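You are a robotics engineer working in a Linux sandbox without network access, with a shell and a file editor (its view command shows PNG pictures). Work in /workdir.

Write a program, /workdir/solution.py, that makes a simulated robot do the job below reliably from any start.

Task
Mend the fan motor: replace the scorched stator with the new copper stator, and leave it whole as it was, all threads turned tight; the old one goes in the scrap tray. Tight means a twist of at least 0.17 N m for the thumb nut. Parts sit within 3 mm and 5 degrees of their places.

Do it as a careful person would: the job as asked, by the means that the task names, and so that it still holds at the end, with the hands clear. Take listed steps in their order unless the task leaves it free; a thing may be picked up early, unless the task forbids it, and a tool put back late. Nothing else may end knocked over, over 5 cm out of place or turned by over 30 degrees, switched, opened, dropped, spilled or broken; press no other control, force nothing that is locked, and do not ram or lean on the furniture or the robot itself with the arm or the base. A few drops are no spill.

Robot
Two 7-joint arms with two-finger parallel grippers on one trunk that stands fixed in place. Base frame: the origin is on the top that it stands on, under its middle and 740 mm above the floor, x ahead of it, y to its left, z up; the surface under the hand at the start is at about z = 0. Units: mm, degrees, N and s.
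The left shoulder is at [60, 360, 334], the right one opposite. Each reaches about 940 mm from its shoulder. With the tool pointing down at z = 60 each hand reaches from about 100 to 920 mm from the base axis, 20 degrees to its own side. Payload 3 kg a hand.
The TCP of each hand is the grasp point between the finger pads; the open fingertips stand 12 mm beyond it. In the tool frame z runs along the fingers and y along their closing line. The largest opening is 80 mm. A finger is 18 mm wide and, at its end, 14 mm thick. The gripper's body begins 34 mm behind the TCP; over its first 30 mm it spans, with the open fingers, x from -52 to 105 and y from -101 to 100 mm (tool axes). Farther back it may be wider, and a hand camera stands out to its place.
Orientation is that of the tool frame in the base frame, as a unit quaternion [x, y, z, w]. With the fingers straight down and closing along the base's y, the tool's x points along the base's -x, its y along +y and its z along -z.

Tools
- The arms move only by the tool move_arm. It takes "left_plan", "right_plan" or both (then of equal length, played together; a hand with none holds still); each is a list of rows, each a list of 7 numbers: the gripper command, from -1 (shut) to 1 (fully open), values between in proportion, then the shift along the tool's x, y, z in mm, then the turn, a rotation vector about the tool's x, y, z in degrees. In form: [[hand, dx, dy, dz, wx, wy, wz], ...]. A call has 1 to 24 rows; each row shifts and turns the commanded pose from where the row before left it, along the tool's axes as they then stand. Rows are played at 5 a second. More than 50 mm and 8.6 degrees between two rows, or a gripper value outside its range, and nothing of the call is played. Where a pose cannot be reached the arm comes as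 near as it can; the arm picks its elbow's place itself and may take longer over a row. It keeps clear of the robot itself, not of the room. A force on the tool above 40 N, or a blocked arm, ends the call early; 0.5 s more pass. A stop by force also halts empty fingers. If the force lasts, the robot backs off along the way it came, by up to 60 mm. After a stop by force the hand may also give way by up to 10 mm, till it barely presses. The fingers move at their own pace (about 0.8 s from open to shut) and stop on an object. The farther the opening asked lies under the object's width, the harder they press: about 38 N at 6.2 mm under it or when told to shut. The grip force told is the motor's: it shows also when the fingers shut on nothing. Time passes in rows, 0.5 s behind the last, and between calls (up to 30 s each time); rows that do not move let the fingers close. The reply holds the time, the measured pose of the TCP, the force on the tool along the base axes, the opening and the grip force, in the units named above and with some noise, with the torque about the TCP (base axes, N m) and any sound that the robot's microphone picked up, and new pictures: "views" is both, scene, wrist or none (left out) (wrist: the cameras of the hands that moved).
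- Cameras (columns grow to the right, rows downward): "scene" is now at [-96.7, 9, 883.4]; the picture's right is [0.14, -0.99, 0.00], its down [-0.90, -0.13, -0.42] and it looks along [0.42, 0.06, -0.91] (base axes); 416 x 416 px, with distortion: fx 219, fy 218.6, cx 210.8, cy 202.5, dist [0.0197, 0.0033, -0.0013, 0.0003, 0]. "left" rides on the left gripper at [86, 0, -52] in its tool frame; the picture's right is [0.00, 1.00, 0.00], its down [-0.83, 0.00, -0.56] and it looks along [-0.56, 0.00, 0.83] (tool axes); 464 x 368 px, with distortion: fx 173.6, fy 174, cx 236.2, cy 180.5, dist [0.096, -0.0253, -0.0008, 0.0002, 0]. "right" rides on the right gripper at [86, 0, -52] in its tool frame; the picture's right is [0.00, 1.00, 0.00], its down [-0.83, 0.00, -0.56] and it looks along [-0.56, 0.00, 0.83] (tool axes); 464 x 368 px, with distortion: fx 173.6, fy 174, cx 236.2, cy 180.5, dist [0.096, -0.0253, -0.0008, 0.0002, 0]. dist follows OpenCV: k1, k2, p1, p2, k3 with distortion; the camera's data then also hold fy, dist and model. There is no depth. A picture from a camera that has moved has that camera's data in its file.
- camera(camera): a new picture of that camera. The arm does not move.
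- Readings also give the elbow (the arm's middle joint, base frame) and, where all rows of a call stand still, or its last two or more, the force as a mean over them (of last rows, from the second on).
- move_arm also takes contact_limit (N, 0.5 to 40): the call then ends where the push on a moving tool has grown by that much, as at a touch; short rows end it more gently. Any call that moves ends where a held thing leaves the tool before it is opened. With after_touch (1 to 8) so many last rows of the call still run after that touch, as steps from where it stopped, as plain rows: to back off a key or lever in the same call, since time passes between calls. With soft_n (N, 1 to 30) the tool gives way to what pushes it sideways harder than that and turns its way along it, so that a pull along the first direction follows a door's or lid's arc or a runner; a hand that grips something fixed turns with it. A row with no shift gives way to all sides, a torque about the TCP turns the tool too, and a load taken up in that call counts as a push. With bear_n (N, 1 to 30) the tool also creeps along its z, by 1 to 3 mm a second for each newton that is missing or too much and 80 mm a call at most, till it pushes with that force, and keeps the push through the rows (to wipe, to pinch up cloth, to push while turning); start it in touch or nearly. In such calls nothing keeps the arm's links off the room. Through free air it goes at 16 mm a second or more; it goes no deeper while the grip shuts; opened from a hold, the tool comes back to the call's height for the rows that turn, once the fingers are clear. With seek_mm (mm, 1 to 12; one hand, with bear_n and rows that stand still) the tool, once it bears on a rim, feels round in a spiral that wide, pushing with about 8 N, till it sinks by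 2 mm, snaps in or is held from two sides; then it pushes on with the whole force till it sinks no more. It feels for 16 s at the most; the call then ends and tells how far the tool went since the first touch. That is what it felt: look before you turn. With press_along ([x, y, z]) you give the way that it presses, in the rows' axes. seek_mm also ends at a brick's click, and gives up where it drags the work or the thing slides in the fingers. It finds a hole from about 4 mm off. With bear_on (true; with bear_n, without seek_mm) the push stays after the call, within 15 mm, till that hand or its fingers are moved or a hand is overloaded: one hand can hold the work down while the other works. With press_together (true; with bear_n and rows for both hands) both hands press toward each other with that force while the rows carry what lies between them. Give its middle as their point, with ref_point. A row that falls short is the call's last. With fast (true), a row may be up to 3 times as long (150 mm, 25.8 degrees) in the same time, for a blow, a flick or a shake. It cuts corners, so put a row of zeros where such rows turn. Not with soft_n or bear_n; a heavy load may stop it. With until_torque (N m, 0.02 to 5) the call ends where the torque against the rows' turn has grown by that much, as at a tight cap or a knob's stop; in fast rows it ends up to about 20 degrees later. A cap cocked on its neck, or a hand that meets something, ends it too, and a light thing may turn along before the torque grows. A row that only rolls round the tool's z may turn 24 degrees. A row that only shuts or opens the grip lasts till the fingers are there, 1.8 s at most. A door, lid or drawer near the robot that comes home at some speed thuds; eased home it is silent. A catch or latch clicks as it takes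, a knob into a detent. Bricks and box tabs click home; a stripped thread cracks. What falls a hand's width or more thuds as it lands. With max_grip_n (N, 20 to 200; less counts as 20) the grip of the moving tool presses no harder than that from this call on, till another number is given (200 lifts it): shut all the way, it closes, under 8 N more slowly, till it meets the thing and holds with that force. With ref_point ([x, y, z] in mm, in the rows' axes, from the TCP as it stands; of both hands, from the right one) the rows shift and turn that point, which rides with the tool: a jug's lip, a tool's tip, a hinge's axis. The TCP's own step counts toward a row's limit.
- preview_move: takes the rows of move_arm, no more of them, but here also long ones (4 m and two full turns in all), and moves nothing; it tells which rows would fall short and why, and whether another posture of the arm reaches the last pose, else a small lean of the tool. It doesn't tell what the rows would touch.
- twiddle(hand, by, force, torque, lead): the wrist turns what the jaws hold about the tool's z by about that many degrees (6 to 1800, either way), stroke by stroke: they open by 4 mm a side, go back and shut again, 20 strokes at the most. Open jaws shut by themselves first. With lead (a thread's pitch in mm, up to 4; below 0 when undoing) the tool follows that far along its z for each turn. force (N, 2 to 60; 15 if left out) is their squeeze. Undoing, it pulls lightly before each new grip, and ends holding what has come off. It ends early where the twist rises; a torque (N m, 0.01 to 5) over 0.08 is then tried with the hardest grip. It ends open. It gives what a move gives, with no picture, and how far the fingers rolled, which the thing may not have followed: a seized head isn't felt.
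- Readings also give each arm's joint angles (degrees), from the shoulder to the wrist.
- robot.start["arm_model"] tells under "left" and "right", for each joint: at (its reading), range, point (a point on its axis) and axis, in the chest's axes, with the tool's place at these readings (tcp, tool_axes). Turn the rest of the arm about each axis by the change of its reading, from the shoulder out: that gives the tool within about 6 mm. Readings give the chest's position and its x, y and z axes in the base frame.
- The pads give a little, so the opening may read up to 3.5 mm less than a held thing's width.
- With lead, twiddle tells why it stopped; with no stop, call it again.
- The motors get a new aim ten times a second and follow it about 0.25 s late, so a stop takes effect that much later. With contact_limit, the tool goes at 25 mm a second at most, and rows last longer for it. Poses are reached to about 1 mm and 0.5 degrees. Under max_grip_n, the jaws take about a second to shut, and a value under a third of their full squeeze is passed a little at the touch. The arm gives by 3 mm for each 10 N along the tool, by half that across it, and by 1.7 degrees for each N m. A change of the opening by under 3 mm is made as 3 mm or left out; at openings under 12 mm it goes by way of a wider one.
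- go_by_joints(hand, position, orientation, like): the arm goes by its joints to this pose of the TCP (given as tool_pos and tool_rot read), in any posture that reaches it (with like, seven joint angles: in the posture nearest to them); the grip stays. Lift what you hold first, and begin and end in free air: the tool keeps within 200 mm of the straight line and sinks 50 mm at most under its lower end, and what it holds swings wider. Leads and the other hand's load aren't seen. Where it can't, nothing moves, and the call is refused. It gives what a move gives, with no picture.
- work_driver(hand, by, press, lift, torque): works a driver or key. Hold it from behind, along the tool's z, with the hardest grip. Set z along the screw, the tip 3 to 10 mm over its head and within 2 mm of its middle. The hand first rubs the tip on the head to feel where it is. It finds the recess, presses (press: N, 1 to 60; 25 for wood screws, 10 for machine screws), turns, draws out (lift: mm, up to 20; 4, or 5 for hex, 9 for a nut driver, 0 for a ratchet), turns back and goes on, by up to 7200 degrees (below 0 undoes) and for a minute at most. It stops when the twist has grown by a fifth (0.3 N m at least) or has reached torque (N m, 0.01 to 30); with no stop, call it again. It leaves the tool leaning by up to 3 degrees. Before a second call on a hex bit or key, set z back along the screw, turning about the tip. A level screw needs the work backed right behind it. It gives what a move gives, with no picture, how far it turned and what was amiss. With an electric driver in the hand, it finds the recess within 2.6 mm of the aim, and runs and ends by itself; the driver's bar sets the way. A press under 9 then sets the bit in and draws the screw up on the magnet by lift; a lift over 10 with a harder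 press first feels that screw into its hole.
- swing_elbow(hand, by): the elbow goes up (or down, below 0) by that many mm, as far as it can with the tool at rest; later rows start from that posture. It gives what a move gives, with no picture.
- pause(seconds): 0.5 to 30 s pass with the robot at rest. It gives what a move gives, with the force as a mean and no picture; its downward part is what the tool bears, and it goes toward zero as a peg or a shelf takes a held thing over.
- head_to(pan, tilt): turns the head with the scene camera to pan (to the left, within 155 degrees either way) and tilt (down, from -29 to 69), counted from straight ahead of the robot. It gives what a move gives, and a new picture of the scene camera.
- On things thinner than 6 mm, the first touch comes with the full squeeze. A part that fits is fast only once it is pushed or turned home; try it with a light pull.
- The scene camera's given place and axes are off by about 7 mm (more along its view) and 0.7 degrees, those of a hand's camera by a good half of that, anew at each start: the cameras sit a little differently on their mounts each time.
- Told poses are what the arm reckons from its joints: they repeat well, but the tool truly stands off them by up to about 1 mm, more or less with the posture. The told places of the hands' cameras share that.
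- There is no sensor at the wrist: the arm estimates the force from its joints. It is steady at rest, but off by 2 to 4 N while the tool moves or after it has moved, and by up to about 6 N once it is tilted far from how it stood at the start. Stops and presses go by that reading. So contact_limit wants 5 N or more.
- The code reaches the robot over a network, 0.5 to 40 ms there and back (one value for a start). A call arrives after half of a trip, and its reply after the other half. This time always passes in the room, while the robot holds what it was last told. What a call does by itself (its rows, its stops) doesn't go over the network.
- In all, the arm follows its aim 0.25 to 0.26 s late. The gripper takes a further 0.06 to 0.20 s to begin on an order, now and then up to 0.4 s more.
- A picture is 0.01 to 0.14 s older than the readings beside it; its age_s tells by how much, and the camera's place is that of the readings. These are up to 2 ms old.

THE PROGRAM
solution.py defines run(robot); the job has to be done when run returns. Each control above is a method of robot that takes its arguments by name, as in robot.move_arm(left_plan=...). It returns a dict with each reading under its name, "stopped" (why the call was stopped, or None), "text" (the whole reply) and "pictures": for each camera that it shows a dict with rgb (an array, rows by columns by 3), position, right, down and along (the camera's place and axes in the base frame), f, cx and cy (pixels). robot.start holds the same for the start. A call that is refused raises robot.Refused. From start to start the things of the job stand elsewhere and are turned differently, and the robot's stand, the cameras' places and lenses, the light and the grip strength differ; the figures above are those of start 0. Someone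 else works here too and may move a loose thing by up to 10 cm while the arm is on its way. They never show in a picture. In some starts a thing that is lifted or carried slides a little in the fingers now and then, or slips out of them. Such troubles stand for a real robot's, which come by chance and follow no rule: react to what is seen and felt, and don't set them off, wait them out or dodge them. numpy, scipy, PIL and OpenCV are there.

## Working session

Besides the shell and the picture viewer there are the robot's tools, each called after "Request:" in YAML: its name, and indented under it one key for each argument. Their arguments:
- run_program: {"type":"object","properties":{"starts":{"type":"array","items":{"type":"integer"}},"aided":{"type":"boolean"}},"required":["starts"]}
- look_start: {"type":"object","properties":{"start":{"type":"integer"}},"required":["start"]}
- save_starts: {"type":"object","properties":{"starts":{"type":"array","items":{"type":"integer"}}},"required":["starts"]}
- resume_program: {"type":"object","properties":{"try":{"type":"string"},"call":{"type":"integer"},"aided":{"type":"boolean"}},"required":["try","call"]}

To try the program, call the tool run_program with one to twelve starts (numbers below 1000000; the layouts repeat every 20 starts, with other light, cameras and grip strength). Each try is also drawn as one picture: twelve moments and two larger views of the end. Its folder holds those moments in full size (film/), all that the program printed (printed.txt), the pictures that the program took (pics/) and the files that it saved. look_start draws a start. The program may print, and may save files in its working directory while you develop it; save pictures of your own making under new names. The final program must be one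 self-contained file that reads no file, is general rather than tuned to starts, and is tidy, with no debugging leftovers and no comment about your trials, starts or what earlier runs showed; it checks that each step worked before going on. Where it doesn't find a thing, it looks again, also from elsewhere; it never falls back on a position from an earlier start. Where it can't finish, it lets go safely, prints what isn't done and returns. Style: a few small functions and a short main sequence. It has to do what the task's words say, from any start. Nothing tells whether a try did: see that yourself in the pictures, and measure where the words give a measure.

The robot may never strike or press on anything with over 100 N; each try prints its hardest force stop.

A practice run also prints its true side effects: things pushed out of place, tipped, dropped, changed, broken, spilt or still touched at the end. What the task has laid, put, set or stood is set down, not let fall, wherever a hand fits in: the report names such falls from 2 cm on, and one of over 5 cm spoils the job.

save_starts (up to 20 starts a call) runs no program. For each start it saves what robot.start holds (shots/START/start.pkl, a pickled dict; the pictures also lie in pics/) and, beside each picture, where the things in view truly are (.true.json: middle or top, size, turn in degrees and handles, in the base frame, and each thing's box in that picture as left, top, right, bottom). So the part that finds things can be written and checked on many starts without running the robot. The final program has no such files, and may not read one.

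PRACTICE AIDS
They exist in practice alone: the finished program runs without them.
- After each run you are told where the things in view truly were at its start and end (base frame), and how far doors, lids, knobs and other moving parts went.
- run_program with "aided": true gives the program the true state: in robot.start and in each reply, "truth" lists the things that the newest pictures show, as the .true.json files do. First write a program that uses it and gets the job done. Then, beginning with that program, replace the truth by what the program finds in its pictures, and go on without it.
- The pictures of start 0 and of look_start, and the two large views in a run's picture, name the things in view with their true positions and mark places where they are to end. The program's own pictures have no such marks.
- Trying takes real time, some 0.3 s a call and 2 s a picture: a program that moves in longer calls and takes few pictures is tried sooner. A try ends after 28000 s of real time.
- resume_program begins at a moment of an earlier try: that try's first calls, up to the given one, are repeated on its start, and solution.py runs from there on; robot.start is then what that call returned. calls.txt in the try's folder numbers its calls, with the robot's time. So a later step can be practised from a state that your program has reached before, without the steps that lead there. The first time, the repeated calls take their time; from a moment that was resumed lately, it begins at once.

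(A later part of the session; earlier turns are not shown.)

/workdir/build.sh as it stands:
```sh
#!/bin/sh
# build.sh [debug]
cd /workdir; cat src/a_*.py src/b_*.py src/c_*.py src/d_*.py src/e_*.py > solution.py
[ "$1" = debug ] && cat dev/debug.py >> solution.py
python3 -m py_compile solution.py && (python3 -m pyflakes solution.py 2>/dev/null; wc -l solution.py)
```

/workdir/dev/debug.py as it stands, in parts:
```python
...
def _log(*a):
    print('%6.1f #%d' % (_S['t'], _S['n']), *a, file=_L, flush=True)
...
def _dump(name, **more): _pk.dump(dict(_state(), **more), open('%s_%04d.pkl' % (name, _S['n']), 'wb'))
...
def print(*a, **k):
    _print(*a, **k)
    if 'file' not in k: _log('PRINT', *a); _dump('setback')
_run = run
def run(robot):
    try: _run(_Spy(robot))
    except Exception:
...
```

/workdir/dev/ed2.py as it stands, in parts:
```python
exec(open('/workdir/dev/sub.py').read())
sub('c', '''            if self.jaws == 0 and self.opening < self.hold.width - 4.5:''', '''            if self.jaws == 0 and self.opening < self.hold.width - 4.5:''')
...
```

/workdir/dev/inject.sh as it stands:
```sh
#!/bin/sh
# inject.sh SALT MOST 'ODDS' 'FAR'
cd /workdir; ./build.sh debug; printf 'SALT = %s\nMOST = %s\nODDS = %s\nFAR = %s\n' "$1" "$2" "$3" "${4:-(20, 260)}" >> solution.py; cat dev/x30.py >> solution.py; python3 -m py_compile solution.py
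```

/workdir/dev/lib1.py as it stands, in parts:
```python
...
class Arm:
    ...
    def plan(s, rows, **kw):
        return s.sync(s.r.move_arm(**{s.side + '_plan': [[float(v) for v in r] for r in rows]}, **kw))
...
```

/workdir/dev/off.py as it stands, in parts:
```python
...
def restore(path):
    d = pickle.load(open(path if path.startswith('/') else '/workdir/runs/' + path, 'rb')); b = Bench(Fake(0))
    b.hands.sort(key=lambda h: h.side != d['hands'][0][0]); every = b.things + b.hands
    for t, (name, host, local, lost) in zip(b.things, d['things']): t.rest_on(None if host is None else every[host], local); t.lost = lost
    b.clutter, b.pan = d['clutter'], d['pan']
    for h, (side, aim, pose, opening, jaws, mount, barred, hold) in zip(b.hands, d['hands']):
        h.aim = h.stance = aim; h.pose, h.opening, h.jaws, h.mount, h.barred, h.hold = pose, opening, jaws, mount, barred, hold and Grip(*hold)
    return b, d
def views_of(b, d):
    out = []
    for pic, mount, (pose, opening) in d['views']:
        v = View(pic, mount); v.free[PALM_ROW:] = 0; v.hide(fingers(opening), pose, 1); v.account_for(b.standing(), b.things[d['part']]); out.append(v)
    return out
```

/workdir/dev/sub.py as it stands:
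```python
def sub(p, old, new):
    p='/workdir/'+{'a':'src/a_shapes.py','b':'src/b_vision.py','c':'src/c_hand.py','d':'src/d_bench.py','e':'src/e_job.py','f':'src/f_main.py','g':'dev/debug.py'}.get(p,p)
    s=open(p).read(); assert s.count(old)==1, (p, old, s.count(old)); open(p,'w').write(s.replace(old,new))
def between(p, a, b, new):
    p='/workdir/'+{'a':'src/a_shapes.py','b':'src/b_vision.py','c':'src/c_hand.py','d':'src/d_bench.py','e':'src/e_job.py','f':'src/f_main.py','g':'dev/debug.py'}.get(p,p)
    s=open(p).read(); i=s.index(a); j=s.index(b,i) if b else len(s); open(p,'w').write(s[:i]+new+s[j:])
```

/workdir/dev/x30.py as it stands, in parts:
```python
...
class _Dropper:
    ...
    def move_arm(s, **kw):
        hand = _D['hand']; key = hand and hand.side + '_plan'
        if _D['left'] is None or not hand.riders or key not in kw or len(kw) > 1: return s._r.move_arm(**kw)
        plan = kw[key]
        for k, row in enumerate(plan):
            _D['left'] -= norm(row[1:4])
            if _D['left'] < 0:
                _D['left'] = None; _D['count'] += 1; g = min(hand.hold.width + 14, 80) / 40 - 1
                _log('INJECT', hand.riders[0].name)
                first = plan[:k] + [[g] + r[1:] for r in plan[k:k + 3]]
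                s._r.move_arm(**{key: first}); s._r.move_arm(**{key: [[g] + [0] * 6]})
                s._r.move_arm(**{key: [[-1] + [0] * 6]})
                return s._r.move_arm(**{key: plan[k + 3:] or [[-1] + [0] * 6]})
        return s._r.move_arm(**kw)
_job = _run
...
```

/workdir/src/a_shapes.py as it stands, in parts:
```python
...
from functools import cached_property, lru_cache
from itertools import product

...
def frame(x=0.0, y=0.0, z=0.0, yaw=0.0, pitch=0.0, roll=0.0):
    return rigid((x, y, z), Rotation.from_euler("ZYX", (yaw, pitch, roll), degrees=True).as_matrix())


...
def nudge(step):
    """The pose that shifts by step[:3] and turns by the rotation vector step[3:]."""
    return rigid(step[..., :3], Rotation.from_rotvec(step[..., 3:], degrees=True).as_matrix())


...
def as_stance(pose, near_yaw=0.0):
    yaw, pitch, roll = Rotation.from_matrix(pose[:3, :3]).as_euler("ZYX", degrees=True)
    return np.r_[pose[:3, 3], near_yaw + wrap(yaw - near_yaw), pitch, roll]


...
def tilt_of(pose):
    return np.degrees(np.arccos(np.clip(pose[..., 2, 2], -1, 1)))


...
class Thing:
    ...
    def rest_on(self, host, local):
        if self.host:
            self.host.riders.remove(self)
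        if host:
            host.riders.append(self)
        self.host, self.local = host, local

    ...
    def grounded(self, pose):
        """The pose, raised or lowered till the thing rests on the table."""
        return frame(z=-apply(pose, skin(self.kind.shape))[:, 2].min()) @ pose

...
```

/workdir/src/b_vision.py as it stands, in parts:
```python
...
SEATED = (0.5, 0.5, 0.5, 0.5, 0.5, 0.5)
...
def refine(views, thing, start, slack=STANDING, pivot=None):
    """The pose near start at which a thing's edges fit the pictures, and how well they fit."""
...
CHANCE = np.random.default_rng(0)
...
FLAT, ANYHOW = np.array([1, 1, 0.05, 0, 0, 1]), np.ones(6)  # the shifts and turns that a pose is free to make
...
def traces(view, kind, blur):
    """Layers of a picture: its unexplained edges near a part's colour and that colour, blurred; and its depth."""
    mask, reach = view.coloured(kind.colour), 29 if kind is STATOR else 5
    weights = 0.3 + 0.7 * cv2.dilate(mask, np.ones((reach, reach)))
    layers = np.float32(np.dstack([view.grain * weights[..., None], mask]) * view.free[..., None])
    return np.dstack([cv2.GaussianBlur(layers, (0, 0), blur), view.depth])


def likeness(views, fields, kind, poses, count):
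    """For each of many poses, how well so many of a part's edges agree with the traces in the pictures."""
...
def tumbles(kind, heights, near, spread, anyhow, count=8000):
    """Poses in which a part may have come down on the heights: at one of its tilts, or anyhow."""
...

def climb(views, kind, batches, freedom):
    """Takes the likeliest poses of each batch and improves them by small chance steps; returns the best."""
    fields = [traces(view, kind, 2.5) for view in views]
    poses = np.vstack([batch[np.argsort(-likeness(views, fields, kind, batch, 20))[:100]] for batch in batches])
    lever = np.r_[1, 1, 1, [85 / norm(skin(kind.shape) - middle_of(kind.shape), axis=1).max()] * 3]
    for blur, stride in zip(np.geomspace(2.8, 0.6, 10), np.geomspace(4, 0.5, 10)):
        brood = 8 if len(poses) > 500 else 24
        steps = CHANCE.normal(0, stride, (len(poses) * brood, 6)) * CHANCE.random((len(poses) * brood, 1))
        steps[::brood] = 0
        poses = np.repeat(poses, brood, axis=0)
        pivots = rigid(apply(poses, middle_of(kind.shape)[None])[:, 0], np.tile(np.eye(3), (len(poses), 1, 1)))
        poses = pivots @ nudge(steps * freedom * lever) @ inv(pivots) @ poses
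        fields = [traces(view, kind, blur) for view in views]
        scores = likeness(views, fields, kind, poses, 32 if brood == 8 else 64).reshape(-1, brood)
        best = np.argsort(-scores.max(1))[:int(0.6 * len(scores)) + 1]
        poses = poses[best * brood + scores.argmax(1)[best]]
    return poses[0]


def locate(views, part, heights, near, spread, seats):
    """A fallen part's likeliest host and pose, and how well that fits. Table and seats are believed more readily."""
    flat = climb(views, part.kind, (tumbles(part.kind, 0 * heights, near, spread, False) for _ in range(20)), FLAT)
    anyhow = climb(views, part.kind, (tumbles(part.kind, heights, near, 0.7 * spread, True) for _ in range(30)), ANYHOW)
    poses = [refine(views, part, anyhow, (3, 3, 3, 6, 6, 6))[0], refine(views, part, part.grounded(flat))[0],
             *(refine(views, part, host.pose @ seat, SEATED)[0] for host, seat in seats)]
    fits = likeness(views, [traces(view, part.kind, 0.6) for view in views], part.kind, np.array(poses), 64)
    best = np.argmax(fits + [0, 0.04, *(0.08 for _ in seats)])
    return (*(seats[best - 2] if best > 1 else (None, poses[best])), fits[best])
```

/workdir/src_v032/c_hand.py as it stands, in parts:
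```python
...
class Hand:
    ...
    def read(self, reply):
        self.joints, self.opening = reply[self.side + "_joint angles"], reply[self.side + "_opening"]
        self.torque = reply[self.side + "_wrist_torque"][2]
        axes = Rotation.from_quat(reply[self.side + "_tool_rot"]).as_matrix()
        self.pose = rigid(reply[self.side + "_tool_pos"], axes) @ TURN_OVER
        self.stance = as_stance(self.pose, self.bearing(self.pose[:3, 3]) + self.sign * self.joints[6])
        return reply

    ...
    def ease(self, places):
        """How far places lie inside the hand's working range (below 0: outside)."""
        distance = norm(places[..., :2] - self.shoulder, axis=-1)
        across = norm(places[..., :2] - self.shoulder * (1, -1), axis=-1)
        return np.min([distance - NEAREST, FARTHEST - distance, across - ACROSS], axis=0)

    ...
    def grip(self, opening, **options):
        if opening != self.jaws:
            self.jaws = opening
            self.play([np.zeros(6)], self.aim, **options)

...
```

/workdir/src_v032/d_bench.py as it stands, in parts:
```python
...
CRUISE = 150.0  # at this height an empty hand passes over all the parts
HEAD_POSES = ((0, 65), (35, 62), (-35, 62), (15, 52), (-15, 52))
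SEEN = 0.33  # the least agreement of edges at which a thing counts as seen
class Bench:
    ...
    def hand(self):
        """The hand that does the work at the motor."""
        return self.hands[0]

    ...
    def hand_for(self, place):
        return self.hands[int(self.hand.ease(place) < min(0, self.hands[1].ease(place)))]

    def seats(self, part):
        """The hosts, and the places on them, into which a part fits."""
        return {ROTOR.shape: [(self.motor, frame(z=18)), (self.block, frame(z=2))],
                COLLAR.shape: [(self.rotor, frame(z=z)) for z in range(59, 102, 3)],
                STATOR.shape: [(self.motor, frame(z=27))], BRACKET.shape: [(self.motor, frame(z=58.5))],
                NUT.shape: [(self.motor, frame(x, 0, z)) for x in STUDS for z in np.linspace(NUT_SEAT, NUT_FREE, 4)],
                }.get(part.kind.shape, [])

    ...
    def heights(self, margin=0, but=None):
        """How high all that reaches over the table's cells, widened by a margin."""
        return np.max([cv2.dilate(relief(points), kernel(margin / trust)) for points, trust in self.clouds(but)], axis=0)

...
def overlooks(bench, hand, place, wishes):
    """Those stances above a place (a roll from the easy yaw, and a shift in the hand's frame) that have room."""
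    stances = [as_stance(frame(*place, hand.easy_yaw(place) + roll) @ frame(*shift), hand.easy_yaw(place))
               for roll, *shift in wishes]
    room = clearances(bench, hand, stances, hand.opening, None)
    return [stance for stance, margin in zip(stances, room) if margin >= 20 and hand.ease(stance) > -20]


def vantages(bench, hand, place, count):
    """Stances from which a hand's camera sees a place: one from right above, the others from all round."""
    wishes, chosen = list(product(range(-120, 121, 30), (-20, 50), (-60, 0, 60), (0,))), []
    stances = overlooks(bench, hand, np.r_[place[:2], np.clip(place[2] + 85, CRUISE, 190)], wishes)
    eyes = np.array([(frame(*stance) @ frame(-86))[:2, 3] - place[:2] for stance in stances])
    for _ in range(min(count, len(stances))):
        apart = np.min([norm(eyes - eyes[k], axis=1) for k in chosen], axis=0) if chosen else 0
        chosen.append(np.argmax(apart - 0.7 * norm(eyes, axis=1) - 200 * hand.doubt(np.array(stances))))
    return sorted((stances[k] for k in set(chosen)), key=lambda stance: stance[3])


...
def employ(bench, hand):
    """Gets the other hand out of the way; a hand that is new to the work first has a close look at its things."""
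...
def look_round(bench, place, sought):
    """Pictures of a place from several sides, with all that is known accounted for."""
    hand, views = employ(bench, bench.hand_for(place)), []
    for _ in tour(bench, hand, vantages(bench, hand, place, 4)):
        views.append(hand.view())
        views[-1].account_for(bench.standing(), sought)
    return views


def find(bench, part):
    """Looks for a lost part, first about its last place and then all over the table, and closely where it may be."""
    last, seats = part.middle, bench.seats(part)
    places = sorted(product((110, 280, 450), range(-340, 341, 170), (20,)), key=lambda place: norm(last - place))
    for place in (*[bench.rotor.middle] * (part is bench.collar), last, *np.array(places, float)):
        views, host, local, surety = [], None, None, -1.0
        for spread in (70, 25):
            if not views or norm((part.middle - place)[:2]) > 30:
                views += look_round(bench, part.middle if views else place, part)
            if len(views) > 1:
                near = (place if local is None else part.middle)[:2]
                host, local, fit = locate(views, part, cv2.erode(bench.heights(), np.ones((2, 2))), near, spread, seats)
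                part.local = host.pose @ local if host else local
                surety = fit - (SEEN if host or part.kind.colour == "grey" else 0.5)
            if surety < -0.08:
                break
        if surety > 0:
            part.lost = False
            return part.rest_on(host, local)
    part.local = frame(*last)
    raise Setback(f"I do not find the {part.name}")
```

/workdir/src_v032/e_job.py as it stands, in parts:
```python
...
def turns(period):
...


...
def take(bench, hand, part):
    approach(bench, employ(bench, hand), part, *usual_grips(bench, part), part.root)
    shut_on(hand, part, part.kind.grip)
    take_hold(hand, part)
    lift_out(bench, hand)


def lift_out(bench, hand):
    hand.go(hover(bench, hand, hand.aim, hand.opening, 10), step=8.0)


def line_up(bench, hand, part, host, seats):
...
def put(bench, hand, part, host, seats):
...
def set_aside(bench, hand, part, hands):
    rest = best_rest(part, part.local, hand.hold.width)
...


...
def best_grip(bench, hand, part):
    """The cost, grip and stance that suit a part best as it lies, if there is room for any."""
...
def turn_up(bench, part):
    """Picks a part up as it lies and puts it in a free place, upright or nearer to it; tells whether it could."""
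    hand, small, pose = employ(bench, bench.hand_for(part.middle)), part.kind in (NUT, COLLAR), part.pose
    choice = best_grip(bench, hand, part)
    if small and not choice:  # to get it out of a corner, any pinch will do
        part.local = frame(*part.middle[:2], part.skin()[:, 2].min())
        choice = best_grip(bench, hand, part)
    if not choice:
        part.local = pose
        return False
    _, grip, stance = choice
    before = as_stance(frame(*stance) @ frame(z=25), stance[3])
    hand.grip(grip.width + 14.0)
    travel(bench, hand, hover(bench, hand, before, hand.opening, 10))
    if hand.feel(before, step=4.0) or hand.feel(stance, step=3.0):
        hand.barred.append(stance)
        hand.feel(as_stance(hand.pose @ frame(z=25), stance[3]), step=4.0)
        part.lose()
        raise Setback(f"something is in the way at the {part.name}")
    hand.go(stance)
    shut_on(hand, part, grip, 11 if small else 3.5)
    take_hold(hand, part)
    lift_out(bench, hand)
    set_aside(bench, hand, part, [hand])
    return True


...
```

```bash
cd /workdir && python3 - <<'E'
exec(open('dev/sub.py').read())
sub('b', '''def climb(views''', '''def snags(seat, count=8000):
    """Poses in which a part may be caught, askew, above its seat."""
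    steps = CHANCE.normal(0, (5, 5, 20, 14, 14, 14), (count, 6))
    return seat @ nudge(np.c_[steps[:, :2], np.abs(steps[:, 2]), steps[:, 3:]])


def climb(views''')
between('b', 'def locate(', None, '''def locate(views, part, heights, near, spread, seats):
    """A fallen part's likeliest host and pose, and how well that fits. Table and seats are believed more readily."""
    kind, seated = part.kind, [host.pose @ seat for host, seat in seats]
    flat = climb(views, kind, (tumbles(kind, 0 * heights, near, spread, False) for _ in range(20)), FLAT)
    anyhow = climb(views, kind, chain((tumbles(kind, heights, near, 0.7 * spread, True) for _ in range(30)),
                                      (snags(pose) for pose in islice(cycle(seated), 8))), ANYHOW)
    poses = [refine(views, part, anyhow, (3, 3, 3, 6, 6, 6))[0], refine(views, part, part.grounded(flat))[0],
             *(refine(views, part, pose, SEATED)[0] for pose in seated)]
    fits = likeness(views, [traces(view, kind, 0.6) for view in views], kind, np.array(poses), 64)
    best = np.argmax(fits + [0, 0.04, *(0.08 for _ in seats)])
    return (*(seats[best - 2] if best > 1 else (None, poses[best])), fits[best])
''')
sub('a', 'from itertools import product', 'from itertools import chain, cycle, islice, product')
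E
export OMP_NUM_THREADS=1 OPENBLAS_NUM_THREADS=1; time python3 dev/t50.py 'rotor' 4
```

```text
032_start16/loc70_0513       rotor     v4 fit 0.41 rotor  tilt   0 | true tilt   0 z  55 err [ 1.7 -2.5  0. ] off 3  15s
032_start2/loc70_0472        rotor     v4 fit 0.41 -      tilt   7 | true tilt   7 z  78 err [-1.1 -0.2  1.4] off 53  15s
032_start4/loc70_0381        rotor     v4 fit 0.49 -      tilt   0 | true tilt   0 z  53 err [ 0.6 -1.1  0.6] off 1  14s
032_start6/loc70_0342        rotor     v4 fit 0.57 motor  tilt   0 | true tilt   0 z  71 err [ 0.6 -0.4  0.4] off 1  14s
032_start2/loc25_0506        rotor     v8 fit 0.30 -      tilt   7 | true tilt   7 z  78 err [-0.9 -0.1  0.2] off 183  24s
032_start2/loc70_0557        rotor     v4 fit 0.22 -      tilt   0 | true tilt   7 z  78 err [-114.7 -157.1  -27.2] off 202  13s
032_start2/loc70_0777        rotor     v4 fit 0.19 -      tilt  78 | true tilt   7 z  78 err [ 112.4 -255.7  -56.6] off 233  14s
032_start2/loc70_1041        rotor     v4 fit 0.25 -      tilt  78 | true tilt   7 z  78 err [-283.3  -46.3  -55.5] off 292  13s
real	1m6.475s
user	1m55.610s
sys	0m5.557s
```

```bash
cd /workdir && python3 - <<'E'
exec(open('dev/sub.py').read())
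sub('d', '''    wishes, chosen = list(product(range(-120, 121, 30), (-20, 50), (-60, 0, 60), (0,))), []
    stances = overlooks(bench, hand, np.r_[place[:2], np.clip(place[2] + 85, CRUISE, 190)], wishes)
''', '''    wishes, chosen = list(product(range(-120, 121, 30), (-20, 50), (-60, 0, 60), (0,))), []
    height = ALOFT if bench.rotor.lost or bench.bracket.lost else np.clip(place[2] + 85, CRUISE, ALOFT)
    stances = overlooks(bench, hand, np.r_[place[:2], height], wishes)
''')
sub('d', '''HEAD_POSES =''', '''ALOFT = 190.0  # and at this one also over a tall part that has got caught on the motor
HEAD_POSES =''')
sub('d', '''    hand, views = employ(bench, bench.hand_for(place)), []
''', '''    hand, views = employ(bench, bench.hand_for(place)), []
    hand.grip(80.0)
''')
sub('d', '''    for place in (*[bench.rotor.middle] * (part is bench.collar), last, *np.array(places, float)):
''', '''    likely = [bench.rotor.middle] * (part is bench.collar) + [last, bench.motor.middle + (0, 0, 50)]
    for place in np.array(likely + places):
''')
sub('d', '(SEEN if host or part.kind.colour == "grey" else 0.5)', '(0.3 if host or part.kind.colour == "grey" else 0.5)')
sub('e', '''    _, grip, stance = choice
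''', '''    cost, grip, stance = choice
    if cost > 60:  # it will not stand yet, so it is to be put down facing another way
        hand.barred.append(stance)
''')
sub('e', '''    lift_out(bench, hand)
    set_aside(bench, hand, part, [hand])
    return True
''', '''    lift_out(bench, hand)
    if part is bench.rotor and cost < 60 and hand.ease(bench.block.middle) > 0:
        put(bench, hand, part, bench.block, [frame(z=2) @ turn for turn in turns(0)])
    else:
        set_aside(bench, hand, part, [hand])
    return True
''')
sub('dev/x30.py', '''                s._r.move_arm(**{key: [[-1] + [0] * 6]})
                return s._r.move_arm(**{key: plan[k + 3:] or [[-1] + [0] * 6]})
''', '''                return dict(s._r.move_arm(**{key: [[-1] + [0] * 6]}), stopped='practice drop')
''')
sub('g', '''    if 'file' not in k: _log('PRINT', *a); _dump('setback')
''', '''    if 'file' not in k:
        _log('PRINT', *a); _dump('setback')
        if 'I do not find' in a[0]: raise RuntimeError('stopping early')
''')
E
python3 - <<'E'
exec(open('/workdir/dev/off.py').read())
for path in ('032_start2/loc70_0398.pkl', '032_start2/loc70_0472.pkl'):
    b, d = restore(path); part = b.rotor
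    host, local, fit = locate(views_of(b, d), part, cv2.erode(b.heights(), np.ones((2, 2))), d['near'], 70, b.seats(part))
    part.lost = False; part.rest_on(host, local); print(host, tilt_of(part.pose), part.middle, fit, [t for t in d['truth'] if t['name'] == 'rotor'])
    c = best_grip(b, b.hand, part); print(c and (c[0], as_stance(c[1].pose), c[2]))
E
```

```text
None 26.344119493225755 [318.2  43.9  97.5] 0.2360166297833757 [{'name': 'rotor', 'centre': [320.0, 36.0, 92.0], 'size': [44.0, 44.0, 106.0], 'yaw': -62.0, 'tilt': 29, 'foot_top_z': [34.0, 150.0]}]
(np.float64(4.272552609926793), array([  0.,   0.,  96.,   0., -15.,   0.]), array([303.7,  56.3, 136. , 144.8,  11.2,   2.5]))
None 7.2049133627543425 [325.   26.8  79.2] 0.41510386611384364 [{'name': 'rotor', 'centre': [326.0, 27.0, 78.0], 'size': [44.0, 44.0, 106.0], 'yaw': -60.0, 'tilt': 7, 'foot_top_z': [22.0, 134.0]}]
(np.float64(1.5697612165020116), array([ 0.,  0., 86.,  0., -5.,  0.]), array([321.4,  29. , 111.9, 139.3,   2.1,  -1.1]))
```

```bash
cd /workdir && dev/inject.sh 2 3 "{'thumb nut':0.3,'bracket':0.5,'rotor':0.7,'scorched stator':0.3,'new stator':0.3}"
```

```text
1680 solution.py
```

Request:
run_program:
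  starts: [2,4,11,12,13,14,17,19]
  aided: true

```text
start 2: the program ran to its end; ended at 923 s after 470 calls; force stops 0; side effects: none; picture: runs/033_start2/film.png
truly, at the start (base frame, mm): motor base middle [329.0, 26.0, 52.0], turned -60.0 degrees; copper stator middle [203.0, -127.0, 20.0], turned 124.0 degrees; bearing bracket middle [329.0, 26.0, 82.0], turned -60.0 degrees; thumb nut middle [305.0, 67.0, 101.0], turned -60.0 degrees; thumb nut middle [353.0, -16.0, 101.0], turned -60.0 degrees; scorched stator middle [329.0, 26.0, 47.0], turned -60.0 degrees; scrap top [240.0, -270.0, 4.0], turned -90.0 degrees; fan motor leaflet middle [526.0, -65.0, 133.0], turned -87.0 degrees; rotor block middle [310.0, 170.0, 10.0], turned -90.0 degrees; primary coil middle [290.0, -505.0, 14.0], turned -90.0 degrees; iron yoke middle [380.0, -640.0, 12.0], turned -90.0 degrees
truly, at the end (base frame, mm): motor base middle [329.0, 25.0, 52.0], turned -61.0 degrees; copper stator middle [203.0, -127.0, 20.0], turned 124.0 degrees; rotor middle [328.0, 25.0, 71.0], turned -60.0 degrees; bearing bracket middle [463.0, 283.0, 20.0], turned 30.0 degrees; thumb nut middle [173.0, 36.0, 7.0], turned 138.0 degrees; thumb nut middle [169.0, 101.0, 7.0], turned -161.0 degrees; scorched stator middle [329.0, 26.0, 47.0], turned -61.0 degrees; scrap top [240.0, -270.0, 4.0], turned -90.0 degrees
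Trying again: the thumb nut slipped out of the fingers.
Trying again: the bracket slipped out of the fingers.
Trying again: the bracket does not go into its place.
Trying again: the bracket does not go into its place.
Trying again: the bracket does not go into its place.
Giving up: the bracket does not go into its place. Not done: take the bracket off; stand the rotor in its block; scrap the scorched stator; fit the new stator; fit the rotor; fit the collar; fit the bracket; screw a thumb nut on tight; screw a thumb nut on tight.

start 4: the program ran to its end; ended at 1491 s after 747 calls; force stops 0; side effects: none; picture: runs/033_start4/film.png
truly, at the start (base frame, mm): motor base middle [350.0, 82.0, 52.0], turned -113.0 degrees; copper stator middle [195.0, 81.0, 20.0], turned -16.0 degrees; bearing bracket middle [350.0, 82.0, 82.0], turned -113.0 degrees; thumb nut middle [369.0, 126.0, 101.0], turned -113.0 degrees; thumb nut middle [331.0, 38.0, 101.0], turned -113.0 degrees; scorched stator middle [350.0, 82.0, 47.0], turned -113.0 degrees; scrap top [187.0, -114.0, 4.0], turned 146.0 degrees; fan motor leaflet middle [556.0, 171.0, 133.0], turned -87.0 degrees; rotor block middle [360.0, 270.0, 10.0], turned -90.0 degrees; primary coil middle [340.0, -405.0, 14.0], turned -90.0 degrees; scrap tray middle [187.0, -114.0, 11.0], turned 146.0 degrees; primary coil middle [250.0, -405.0, 14.0], turned -90.0 degrees; fibre spacer middle [342.0, -498.0, 20.0], turned -90.0 degrees
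truly, at the end (base frame, mm): motor base middle [351.0, 80.0, 52.0], turned -113.0 degrees; copper stator middle [351.0, 80.0, 47.0], turned -113.0 degrees; rotor middle [351.0, 80.0, 71.0], turned -114.0 degrees; bearing bracket middle [351.0, 80.0, 82.0], turned -113.0 degrees; thumb nut middle [370.0, 124.0, 101.0], turned -121.0 degrees; thumb nut middle [332.0, 36.0, 101.0], turned -158.0 degrees; scorched stator middle [188.0, -113.0, 24.0], turned -109.0 degrees; scrap top [187.0, -115.0, 4.0], turned 146.0 degrees
Trying again: the bracket slipped out of the fingers.
Trying again: the rotor slipped out of the fingers.
Trying again: the thumb nut slipped out of the fingers.

start 11: the program ran to its end; ended at 581 s after 307 calls; force stops 0; side effects: none; picture: runs/033_start11/film.png
truly, at the start (base frame, mm): motor base middle [310.0, 105.0, 52.0], turned -103.0 degrees; copper stator middle [184.0, -38.0, 20.0], turned 23.0 degrees; bearing bracket middle [310.0, 105.0, 82.0], turned -103.0 degrees; thumb nut middle [321.0, 152.0, 101.0], turned -103.0 degrees; thumb nut middle [300.0, 58.0, 101.0], turned -103.0 degrees; scorched stator middle [310.0, 105.0, 47.0], turned -103.0 degrees; scrap top [153.0, 123.0, 4.0], turned 8.0 degrees; fan motor leaflet middle [529.0, 166.0, 133.0], turned -93.0 degrees; rotor block middle [310.0, 320.0, 10.0], turned -90.0 degrees
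truly, at the end (base frame, mm): motor base middle [310.0, 104.0, 52.0], turned -103.0 degrees; copper stator middle [184.0, -38.0, 20.0], turned 23.0 degrees; rotor middle [310.0, 104.0, 71.0], turned -104.0 degrees; bearing bracket middle [424.0, -180.0, 20.0], turned -106.0 degrees; thumb nut middle [332.0, -72.0, 7.0], turned 53.0 degrees; thumb nut middle [269.0, -68.0, 7.0], turned 63.0 degrees; scorched stator middle [310.0, 104.0, 47.0], turned -104.0 degrees; scrap top [153.0, 123.0, 4.0], turned 8.0 degrees
Trying again: the thumb nut slipped out of the fingers.
Trying again: the bracket slipped out of the fingers.
Trying again: the right hand was stopped: stopped in row 22 (right hand): the arm was blocked (hand on something outside); the commanded pose is now the measured one.
Trying again: the right hand was stopped: stopped in row 3 (right hand): the arm was blocked (hand on something outside); the commanded pose is now the measured one.
Trying again: the right hand was stopped: stopped in row 2 (right hand): the arm was blocked (hand on something outside); the commanded pose is now the measured one.
Trying again: the right hand was stopped: stopped in row 2 (right hand): the arm was blocked (hand on something outside); the commanded pose is now the measured one.
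Trying again: the right hand was stopped: stopped in row 2 (right hand): the arm was blocked (hand on something outside); the commanded pose is now the measured one.
Giving up: the right hand was stopped: stopped in row 2 (right hand): the arm was blocked (hand on something outside); the commanded pose is now the measured one. Not done: take the bracket off; stand the rotor in its block; scrap the scorched stator; fit the new stator; fit the rotor; fit the collar; fit the bracket; screw a thumb nut on tight; screw a thumb nut on tight.

start 12: the program ran to its end; ended at 494 s after 282 calls; force stops 0; side effects: none; picture: runs/033_start12/film.png
truly, at the start (base frame, mm): motor base middle [357.0, 27.0, 52.0], turned -81.0 degrees; copper stator middle [137.0, 230.0, 20.0], turned -144.0 degrees; rotor middle [357.0, 27.0, 71.0], turned -81.0 degrees; bearing bracket middle [357.0, 27.0, 82.0], turned -81.0 degrees; thumb nut middle [350.0, 75.0, 101.0], turned -81.0 degrees; thumb nut middle [364.0, -20.0, 101.0], turned -81.0 degrees; scorched stator middle [357.0, 27.0, 47.0], turned -81.0 degrees; scrap top [290.0, -170.0, 4.0], turned -90.0 degrees; fan motor leaflet middle [614.0, 145.0, 133.0], turned -92.0 degrees; rotor block middle [360.0, 270.0, 10.0], turned -90.0 degrees; primary coil middle [340.0, -405.0, 14.0], turned -90.0 degrees; scrap tray middle [290.0, -170.0, 11.0], turned -90.0 degrees; fibre spacer middle [342.0, -498.0, 20.0], turned -90.0 degrees; iron yoke middle [430.0, -540.0, 12.0], turned -90.0 degrees; primary coil middle [250.0, -405.0, 14.0], turned -90.0 degrees
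truly, at the end (base frame, mm): motor base middle [357.0, 28.0, 52.0], turned -81.0 degrees; copper stator middle [137.0, 230.0, 20.0], turned -144.0 degrees; rotor middle [357.0, 28.0, 71.0], turned -81.0 degrees; bearing bracket middle [357.0, 28.0, 83.0], turned -81.0 degrees; thumb nut middle [209.0, 19.0, 7.0], turned -147.0 degrees; thumb nut middle [443.0, -131.0, 7.0], turned 56.0 degrees; scorched stator middle [357.0, 28.0, 47.0], turned -81.0 degrees; scrap top [290.0, -170.0, 4.0], turned -90.0 degrees; scrap tray middle [290.0, -170.0, 11.0], turned -90.0 degrees; primary coil middle [340.0, -405.0, 14.0], turned -90.0 degrees; fan motor leaflet middle [614.0, 145.0, 133.0], turned -92.0 degrees; primary coil middle [250.0, -405.0, 14.0], turned -90.0 degrees; rotor block middle [360.0, 270.0, 10.0], turned -90.0 degrees
Trying again: the thumb nut slipped out of the fingers.
Trying again: the right hand fell short of [ 442. -140.  210.   75.  -10.    0.].
Trying again: the right hand fell short of [ 452. -134.   32.  165.  -10.    0.].
Trying again: the right hand fell short of [ 436. -134.  210.   15.  -10.    0.].
Trying again: the right hand fell short of [ 437. -128.   32.  -30.  -10.   -0.].
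Trying again: the right hand fell short of [ 448. -139.  210.  120.  -10.    0.].
Trying again: the right hand fell short of [ 452. -130.   32.  195.  -10.    0.].
Trying again: the right hand fell short of [ 438. -138.  210.   45.  -10.   -0.].
Trying again: the right hand fell short of [ 446. -140.  210.  105.  -10.   -0.].
Trying again: the right hand fell short of [ 435. -132.   32.    0.  -10.    0.].
Trying again: the right hand fell short of [ 450. -138.   32.  135.  -10.    0.].
Trying again: the right hand fell short of [ 440. -139.  210.   60.  -10.    0.].
Trying again: the right hand fell short of [ 452. -130.   32.  195.  -10.    0.].
Trying again: the right hand fell short of [ 437. -128.   32.  -30.  -10.   -0.].
Trying again: the right hand fell short of [ 444. -141.  210.   90.  -10.    0.].
Giving up: the right hand fell short of [ 437. -136.  210.   30.  -10.    0.]. Not done: take a thumb nut off; take the bracket off; stand the rotor in its block; scrap the scorched stator; fit the new stator; fit the rotor; fit the collar; fit the bracket; screw a thumb nut on tight; screw a thumb nut on tight.

start 13: the program ran to its end; ended at 520 s after 187 calls; force stops 0; side effects: none; picture: runs/033_start13/film.png
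truly, at the start (base frame, mm): motor base middle [247.0, 115.0, 52.0], turned -148.0 degrees; copper stator middle [142.0, -125.0, 20.0], turned -147.0 degrees; bearing bracket middle [247.0, 115.0, 82.0], turned -148.0 degrees; scorched stator middle [247.0, 115.0, 47.0], turned -148.0 degrees; scrap top [296.0, -106.0, 4.0], turned 174.0 degrees; fan motor leaflet middle [570.0, 83.0, 133.0], turned -78.0 degrees; rotor block middle [360.0, 270.0, 10.0], turned -90.0 degrees; scrap tray middle [296.0, -106.0, 11.0], turned 174.0 degrees
truly, at the end (base frame, mm): motor base middle [247.0, 114.0, 52.0], turned -148.0 degrees; copper stator middle [142.0, -125.0, 20.0], turned -147.0 degrees; rotor middle [247.0, 114.0, 71.0], turned -148.0 degrees; bearing bracket middle [247.0, 114.0, 83.0], turned -148.0 degrees; thumb nut middle [315.0, 147.0, 11.0], turned -35.0 degrees; thumb nut middle [206.0, 89.0, 101.0], turned -148.0 degrees; scorched stator middle [247.0, 114.0, 47.0], turned -148.0 degrees; scrap top [296.0, -106.0, 4.0], turned 174.0 degrees
Trying again: the thumb nut slipped out of the fingers.
Trying again: I cannot get at the thumb nut.
Trying again: I cannot get at the thumb nut.
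Trying again: I cannot get at the thumb nut.
Giving up: I cannot get at the thumb nut. Not done: take a thumb nut off; take a thumb nut off; take the bracket off; stand the rotor in its block; scrap the scorched stator; fit the new stator; fit the rotor; fit the collar; fit the bracket; screw a thumb nut on tight; screw a thumb nut on tight.

start 14: the program crashed; ended at 1465 s after 523 calls; force stops 0; side effects: none; picture: runs/033_start14/film.png
truly, at the start (base frame, mm): motor base middle [154.0, 110.0, 52.0], turned -64.0 degrees; copper stator middle [295.0, -182.0, 20.0], turned 55.0 degrees; bearing bracket middle [154.0, 110.0, 82.0], turned -64.0 degrees; thumb nut middle [134.0, 153.0, 101.0], turned -64.0 degrees; thumb nut middle [175.0, 67.0, 101.0], turned -64.0 degrees; scorched stator middle [154.0, 110.0, 47.0], turned -64.0 degrees; scrap top [149.0, -122.0, 4.0], turned -115.0 degrees; fan motor leaflet middle [554.0, 96.0, 133.0], turned -89.0 degrees; rotor block middle [360.0, 170.0, 10.0], turned -90.0 degrees
truly, at the end (base frame, mm): motor base middle [154.0, 110.0, 52.0], turned -65.0 degrees; copper stator middle [295.0, -182.0, 20.0], turned 55.0 degrees; rotor middle [314.0, 179.0, 22.0], turned -67.0 degrees; bearing bracket middle [339.0, 307.0, 25.0], turned -60.0 degrees; thumb nut middle [316.0, 85.0, 7.0], turned 126.0 degrees; thumb nut middle [308.0, 20.0, 7.0], turned 137.0 degrees; scorched stator middle [154.0, 110.0, 47.0], turned -65.0 degrees; scrap top [149.0, -122.0, 4.0], turned -115.0 degrees; scrap tray middle [149.0, -122.0, 11.0], turned -115.0 degrees; fan motor leaflet middle [554.0, 96.0, 133.0], turned -89.0 degrees; rotor block middle [369.0, 171.0, 10.0], turned -90.0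 degrees
Trying again: the rotor slipped out of the fingers.
Trying again: I do not find the collar.
Traceback (most recent call last):
  File "solution.py", line 1398, in persist
    tidy(bench)
    ~~~~^^^^^^^
  File "solution.py", line 1372, in tidy
    find(bench, thing)
    ~~~~^^^^^^^^^^^^^^
  File "solution.py", line 1627, in g
    r = f(*a, **k)
  File "solution.py", line 1094, in find
    raise Setback(f"I do not find the {part.name}")
<run_path>.Setback: I do not find the collar

During handling of the above exception, another exception occurred:

Traceback (most recent call last):
  File "solution.py", line 1677, in run
    try: _run(_Spy(robot))
         ~~~~^^^^^^^^^^^^^
  File "solution.py", line 1713, in _run
    _job(_Dropper(robot))
    ~~~~^^^^^^^^^^^^^^^^^
  File "solution.py", line 1582, in run
    persist(steps[0][1], bench, *steps[0][2:])
    ~~~~~~~^^^^^^^^^^^^^^^^^^^^^^^^^^^^^^^^^^^
  File "solution.py", line 1627, in g
    r = f(*a, **k)
  File "solution.py", line 1404, in persist
    print(f"Trying again: {setback}.")
    ~~~~~^^^^^^^^^^^^^^^^^^^^^^^^^^^^^
  File "solution.py", line 1674, in print
    if 'I do not find' in a[0]: raise RuntimeError('stopping early')
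                                ^^^^^^^^^^^^^^^^^^^^^^^^^^^^^^^^^^^^
RuntimeError: stopping early

start 17: the program ran to its end; ended at 1544 s after 612 calls; force stops 0; side effects: none; picture: runs/033_start17/film.png
truly, at the start (base frame, mm): motor base middle [317.0, 25.0, 52.0], turned -149.0 degrees; copper stator middle [161.0, -116.0, 20.0], turned -32.0 degrees; bearing bracket middle [317.0, 25.0, 82.0], turned -149.0 degrees; thumb nut middle [358.0, 50.0, 101.0], turned -149.0 degrees; thumb nut middle [276.0, 0.0, 101.0], turned -149.0 degrees; scorched stator middle [317.0, 25.0, 47.0], turned -149.0 degrees; scrap top [290.0, -170.0, 4.0], turned -90.0 degrees; fan motor leaflet middle [588.0, 162.0, 133.0], turned -97.0 degrees; primary coil middle [340.0, -405.0, 14.0], turned -90.0 degrees; iron yoke middle [430.0, -540.0, 12.0], turned -90.0 degrees; rotor block middle [360.0, 270.0, 10.0], turned -90.0 degrees; fibre spacer middle [342.0, -498.0, 20.0], turned -90.0 degrees
truly, at the end (base frame, mm): motor base middle [316.0, 23.0, 52.0], turned -149.0 degrees; copper stator middle [316.0, 23.0, 47.0], turned 32.0 degrees; rotor middle [378.0, 100.0, 22.0], turned -179.0 degrees; thrust collar middle [379.0, 75.0, 26.0], turned -160.0 degrees; bearing bracket middle [158.0, 91.0, 25.0], turned -135.0 degrees; thumb nut middle [307.0, 183.0, 7.0], turned -162.0 degrees; thumb nut middle [405.0, -116.0, 7.0], turned 143.0 degrees; scorched stator middle [291.0, -172.0, 24.0], turned -165.0 degrees; scrap top [290.0, -170.0, 4.0], turned -90.0 degrees
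Trying again: the rotor slipped out of the fingers.
Trying again: the rotor slipped out of the fingers.
Trying again: I cannot get at the rotor.
Trying again: I cannot get at the rotor.
Trying again: I cannot get at the rotor.
Giving up: I cannot get at the rotor. Not done: fit the rotor; fit the collar; fit the bracket; screw a thumb nut on tight; screw a thumb nut on tight.

start 19: the program crashed; ended at 2498 s after 939 calls; force stops 0; side effects: none; picture: runs/033_start19/film.png
truly, at the start (base frame, mm): motor base middle [47.0, 167.0, 52.0], turned -19.0 degrees; copper stator middle [144.0, 1.0, 20.0], turned -136.0 degrees; bearing bracket middle [47.0, 167.0, 82.0], turned -19.0 degrees; thumb nut middle [2.0, 183.0, 101.0], turned -19.0 degrees; thumb nut middle [92.0, 152.0, 101.0], turned -19.0 degrees; scorched stator middle [47.0, 167.0, 47.0], turned -19.0 degrees; scrap top [240.0, -120.0, 4.0], turned -90.0 degrees; fan motor leaflet middle [502.0, 158.0, 133.0], turned -88.0 degrees; rotor block middle [310.0, 320.0, 10.0], turned -90.0 degrees
truly, at the end (base frame, mm): motor base middle [45.0, 125.0, 52.0], turned -6.0 degrees; copper stator middle [144.0, 1.0, 20.0], turned -136.0 degrees; rotor middle [87.0, 67.0, 36.0], turned -11.0 degrees; thrust collar middle [88.0, 76.0, 42.0], turned -13.0 degrees; bearing bracket middle [305.0, 183.0, 25.0], turned -44.0 degrees; thumb nut middle [223.0, 108.0, 7.0], turned 140.0 degrees; thumb nut middle [214.0, 43.0, 7.0], turned 9.0 degrees; scorched stator middle [46.0, 125.0, 47.0], turned -6.0 degrees; scrap top [240.0, -120.0, 4.0], turned -90.0 degrees; rotor block middle [310.0, 320.0, 10.0], turned -90.0 degrees; fan motor leaflet middle [502.0, 158.0, 133.0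], turned -88.0 degrees
Trying again: the thumb nut slipped out of the fingers.
Trying again: the thumb nut slipped out of the fingers.
Trying again: the rotor slipped out of the fingers.
Trying again: the right hand was stopped: stopped in row 2 (right hand): the arm was blocked; the commanded pose is now the measured one.
Trying again: I do not find the collar.
Traceback (most recent call last):
  File "solution.py", line 1398, in persist
    tidy(bench)
    ~~~~^^^^^^^
  File "solution.py", line 1372, in tidy
    find(bench, thing)
    ~~~~^^^^^^^^^^^^^^
  File "solution.py", line 1627, in g
    r = f(*a, **k)
  File "solution.py", line 1094, in find
    raise Setback(f"I do not find the {part.name}")
<run_path>.Setback: I do not find the collar

During handling of the above exception, another exception occurred:

Traceback (most recent call last):
  File "solution.py", line 1677, in run
    try: _run(_Spy(robot))
         ~~~~^^^^^^^^^^^^^
  File "solution.py", line 1713, in _run
    _job(_Dropper(robot))
    ~~~~^^^^^^^^^^^^^^^^^
  File "solution.py", line 1582, in run
    persist(steps[0][1], bench, *steps[0][2:])
    ~~~~~~~^^^^^^^^^^^^^^^^^^^^^^^^^^^^^^^^^^^
  File "solution.py", line 1627, in g
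    r = f(*a, **k)
  File "solution.py", line 1404, in persist
    print(f"Trying again: {setback}.")
    ~~~~~^^^^^^^^^^^^^^^^^^^^^^^^^^^^^
  File "solution.py", line 1674, in print
    if 'I do not find' in a[0]: raise RuntimeError('stopping early')
                                ^^^^^^^^^^^^^^^^^^^^^^^^^^^^^^^^^^^^
RuntimeError: stopping early
```

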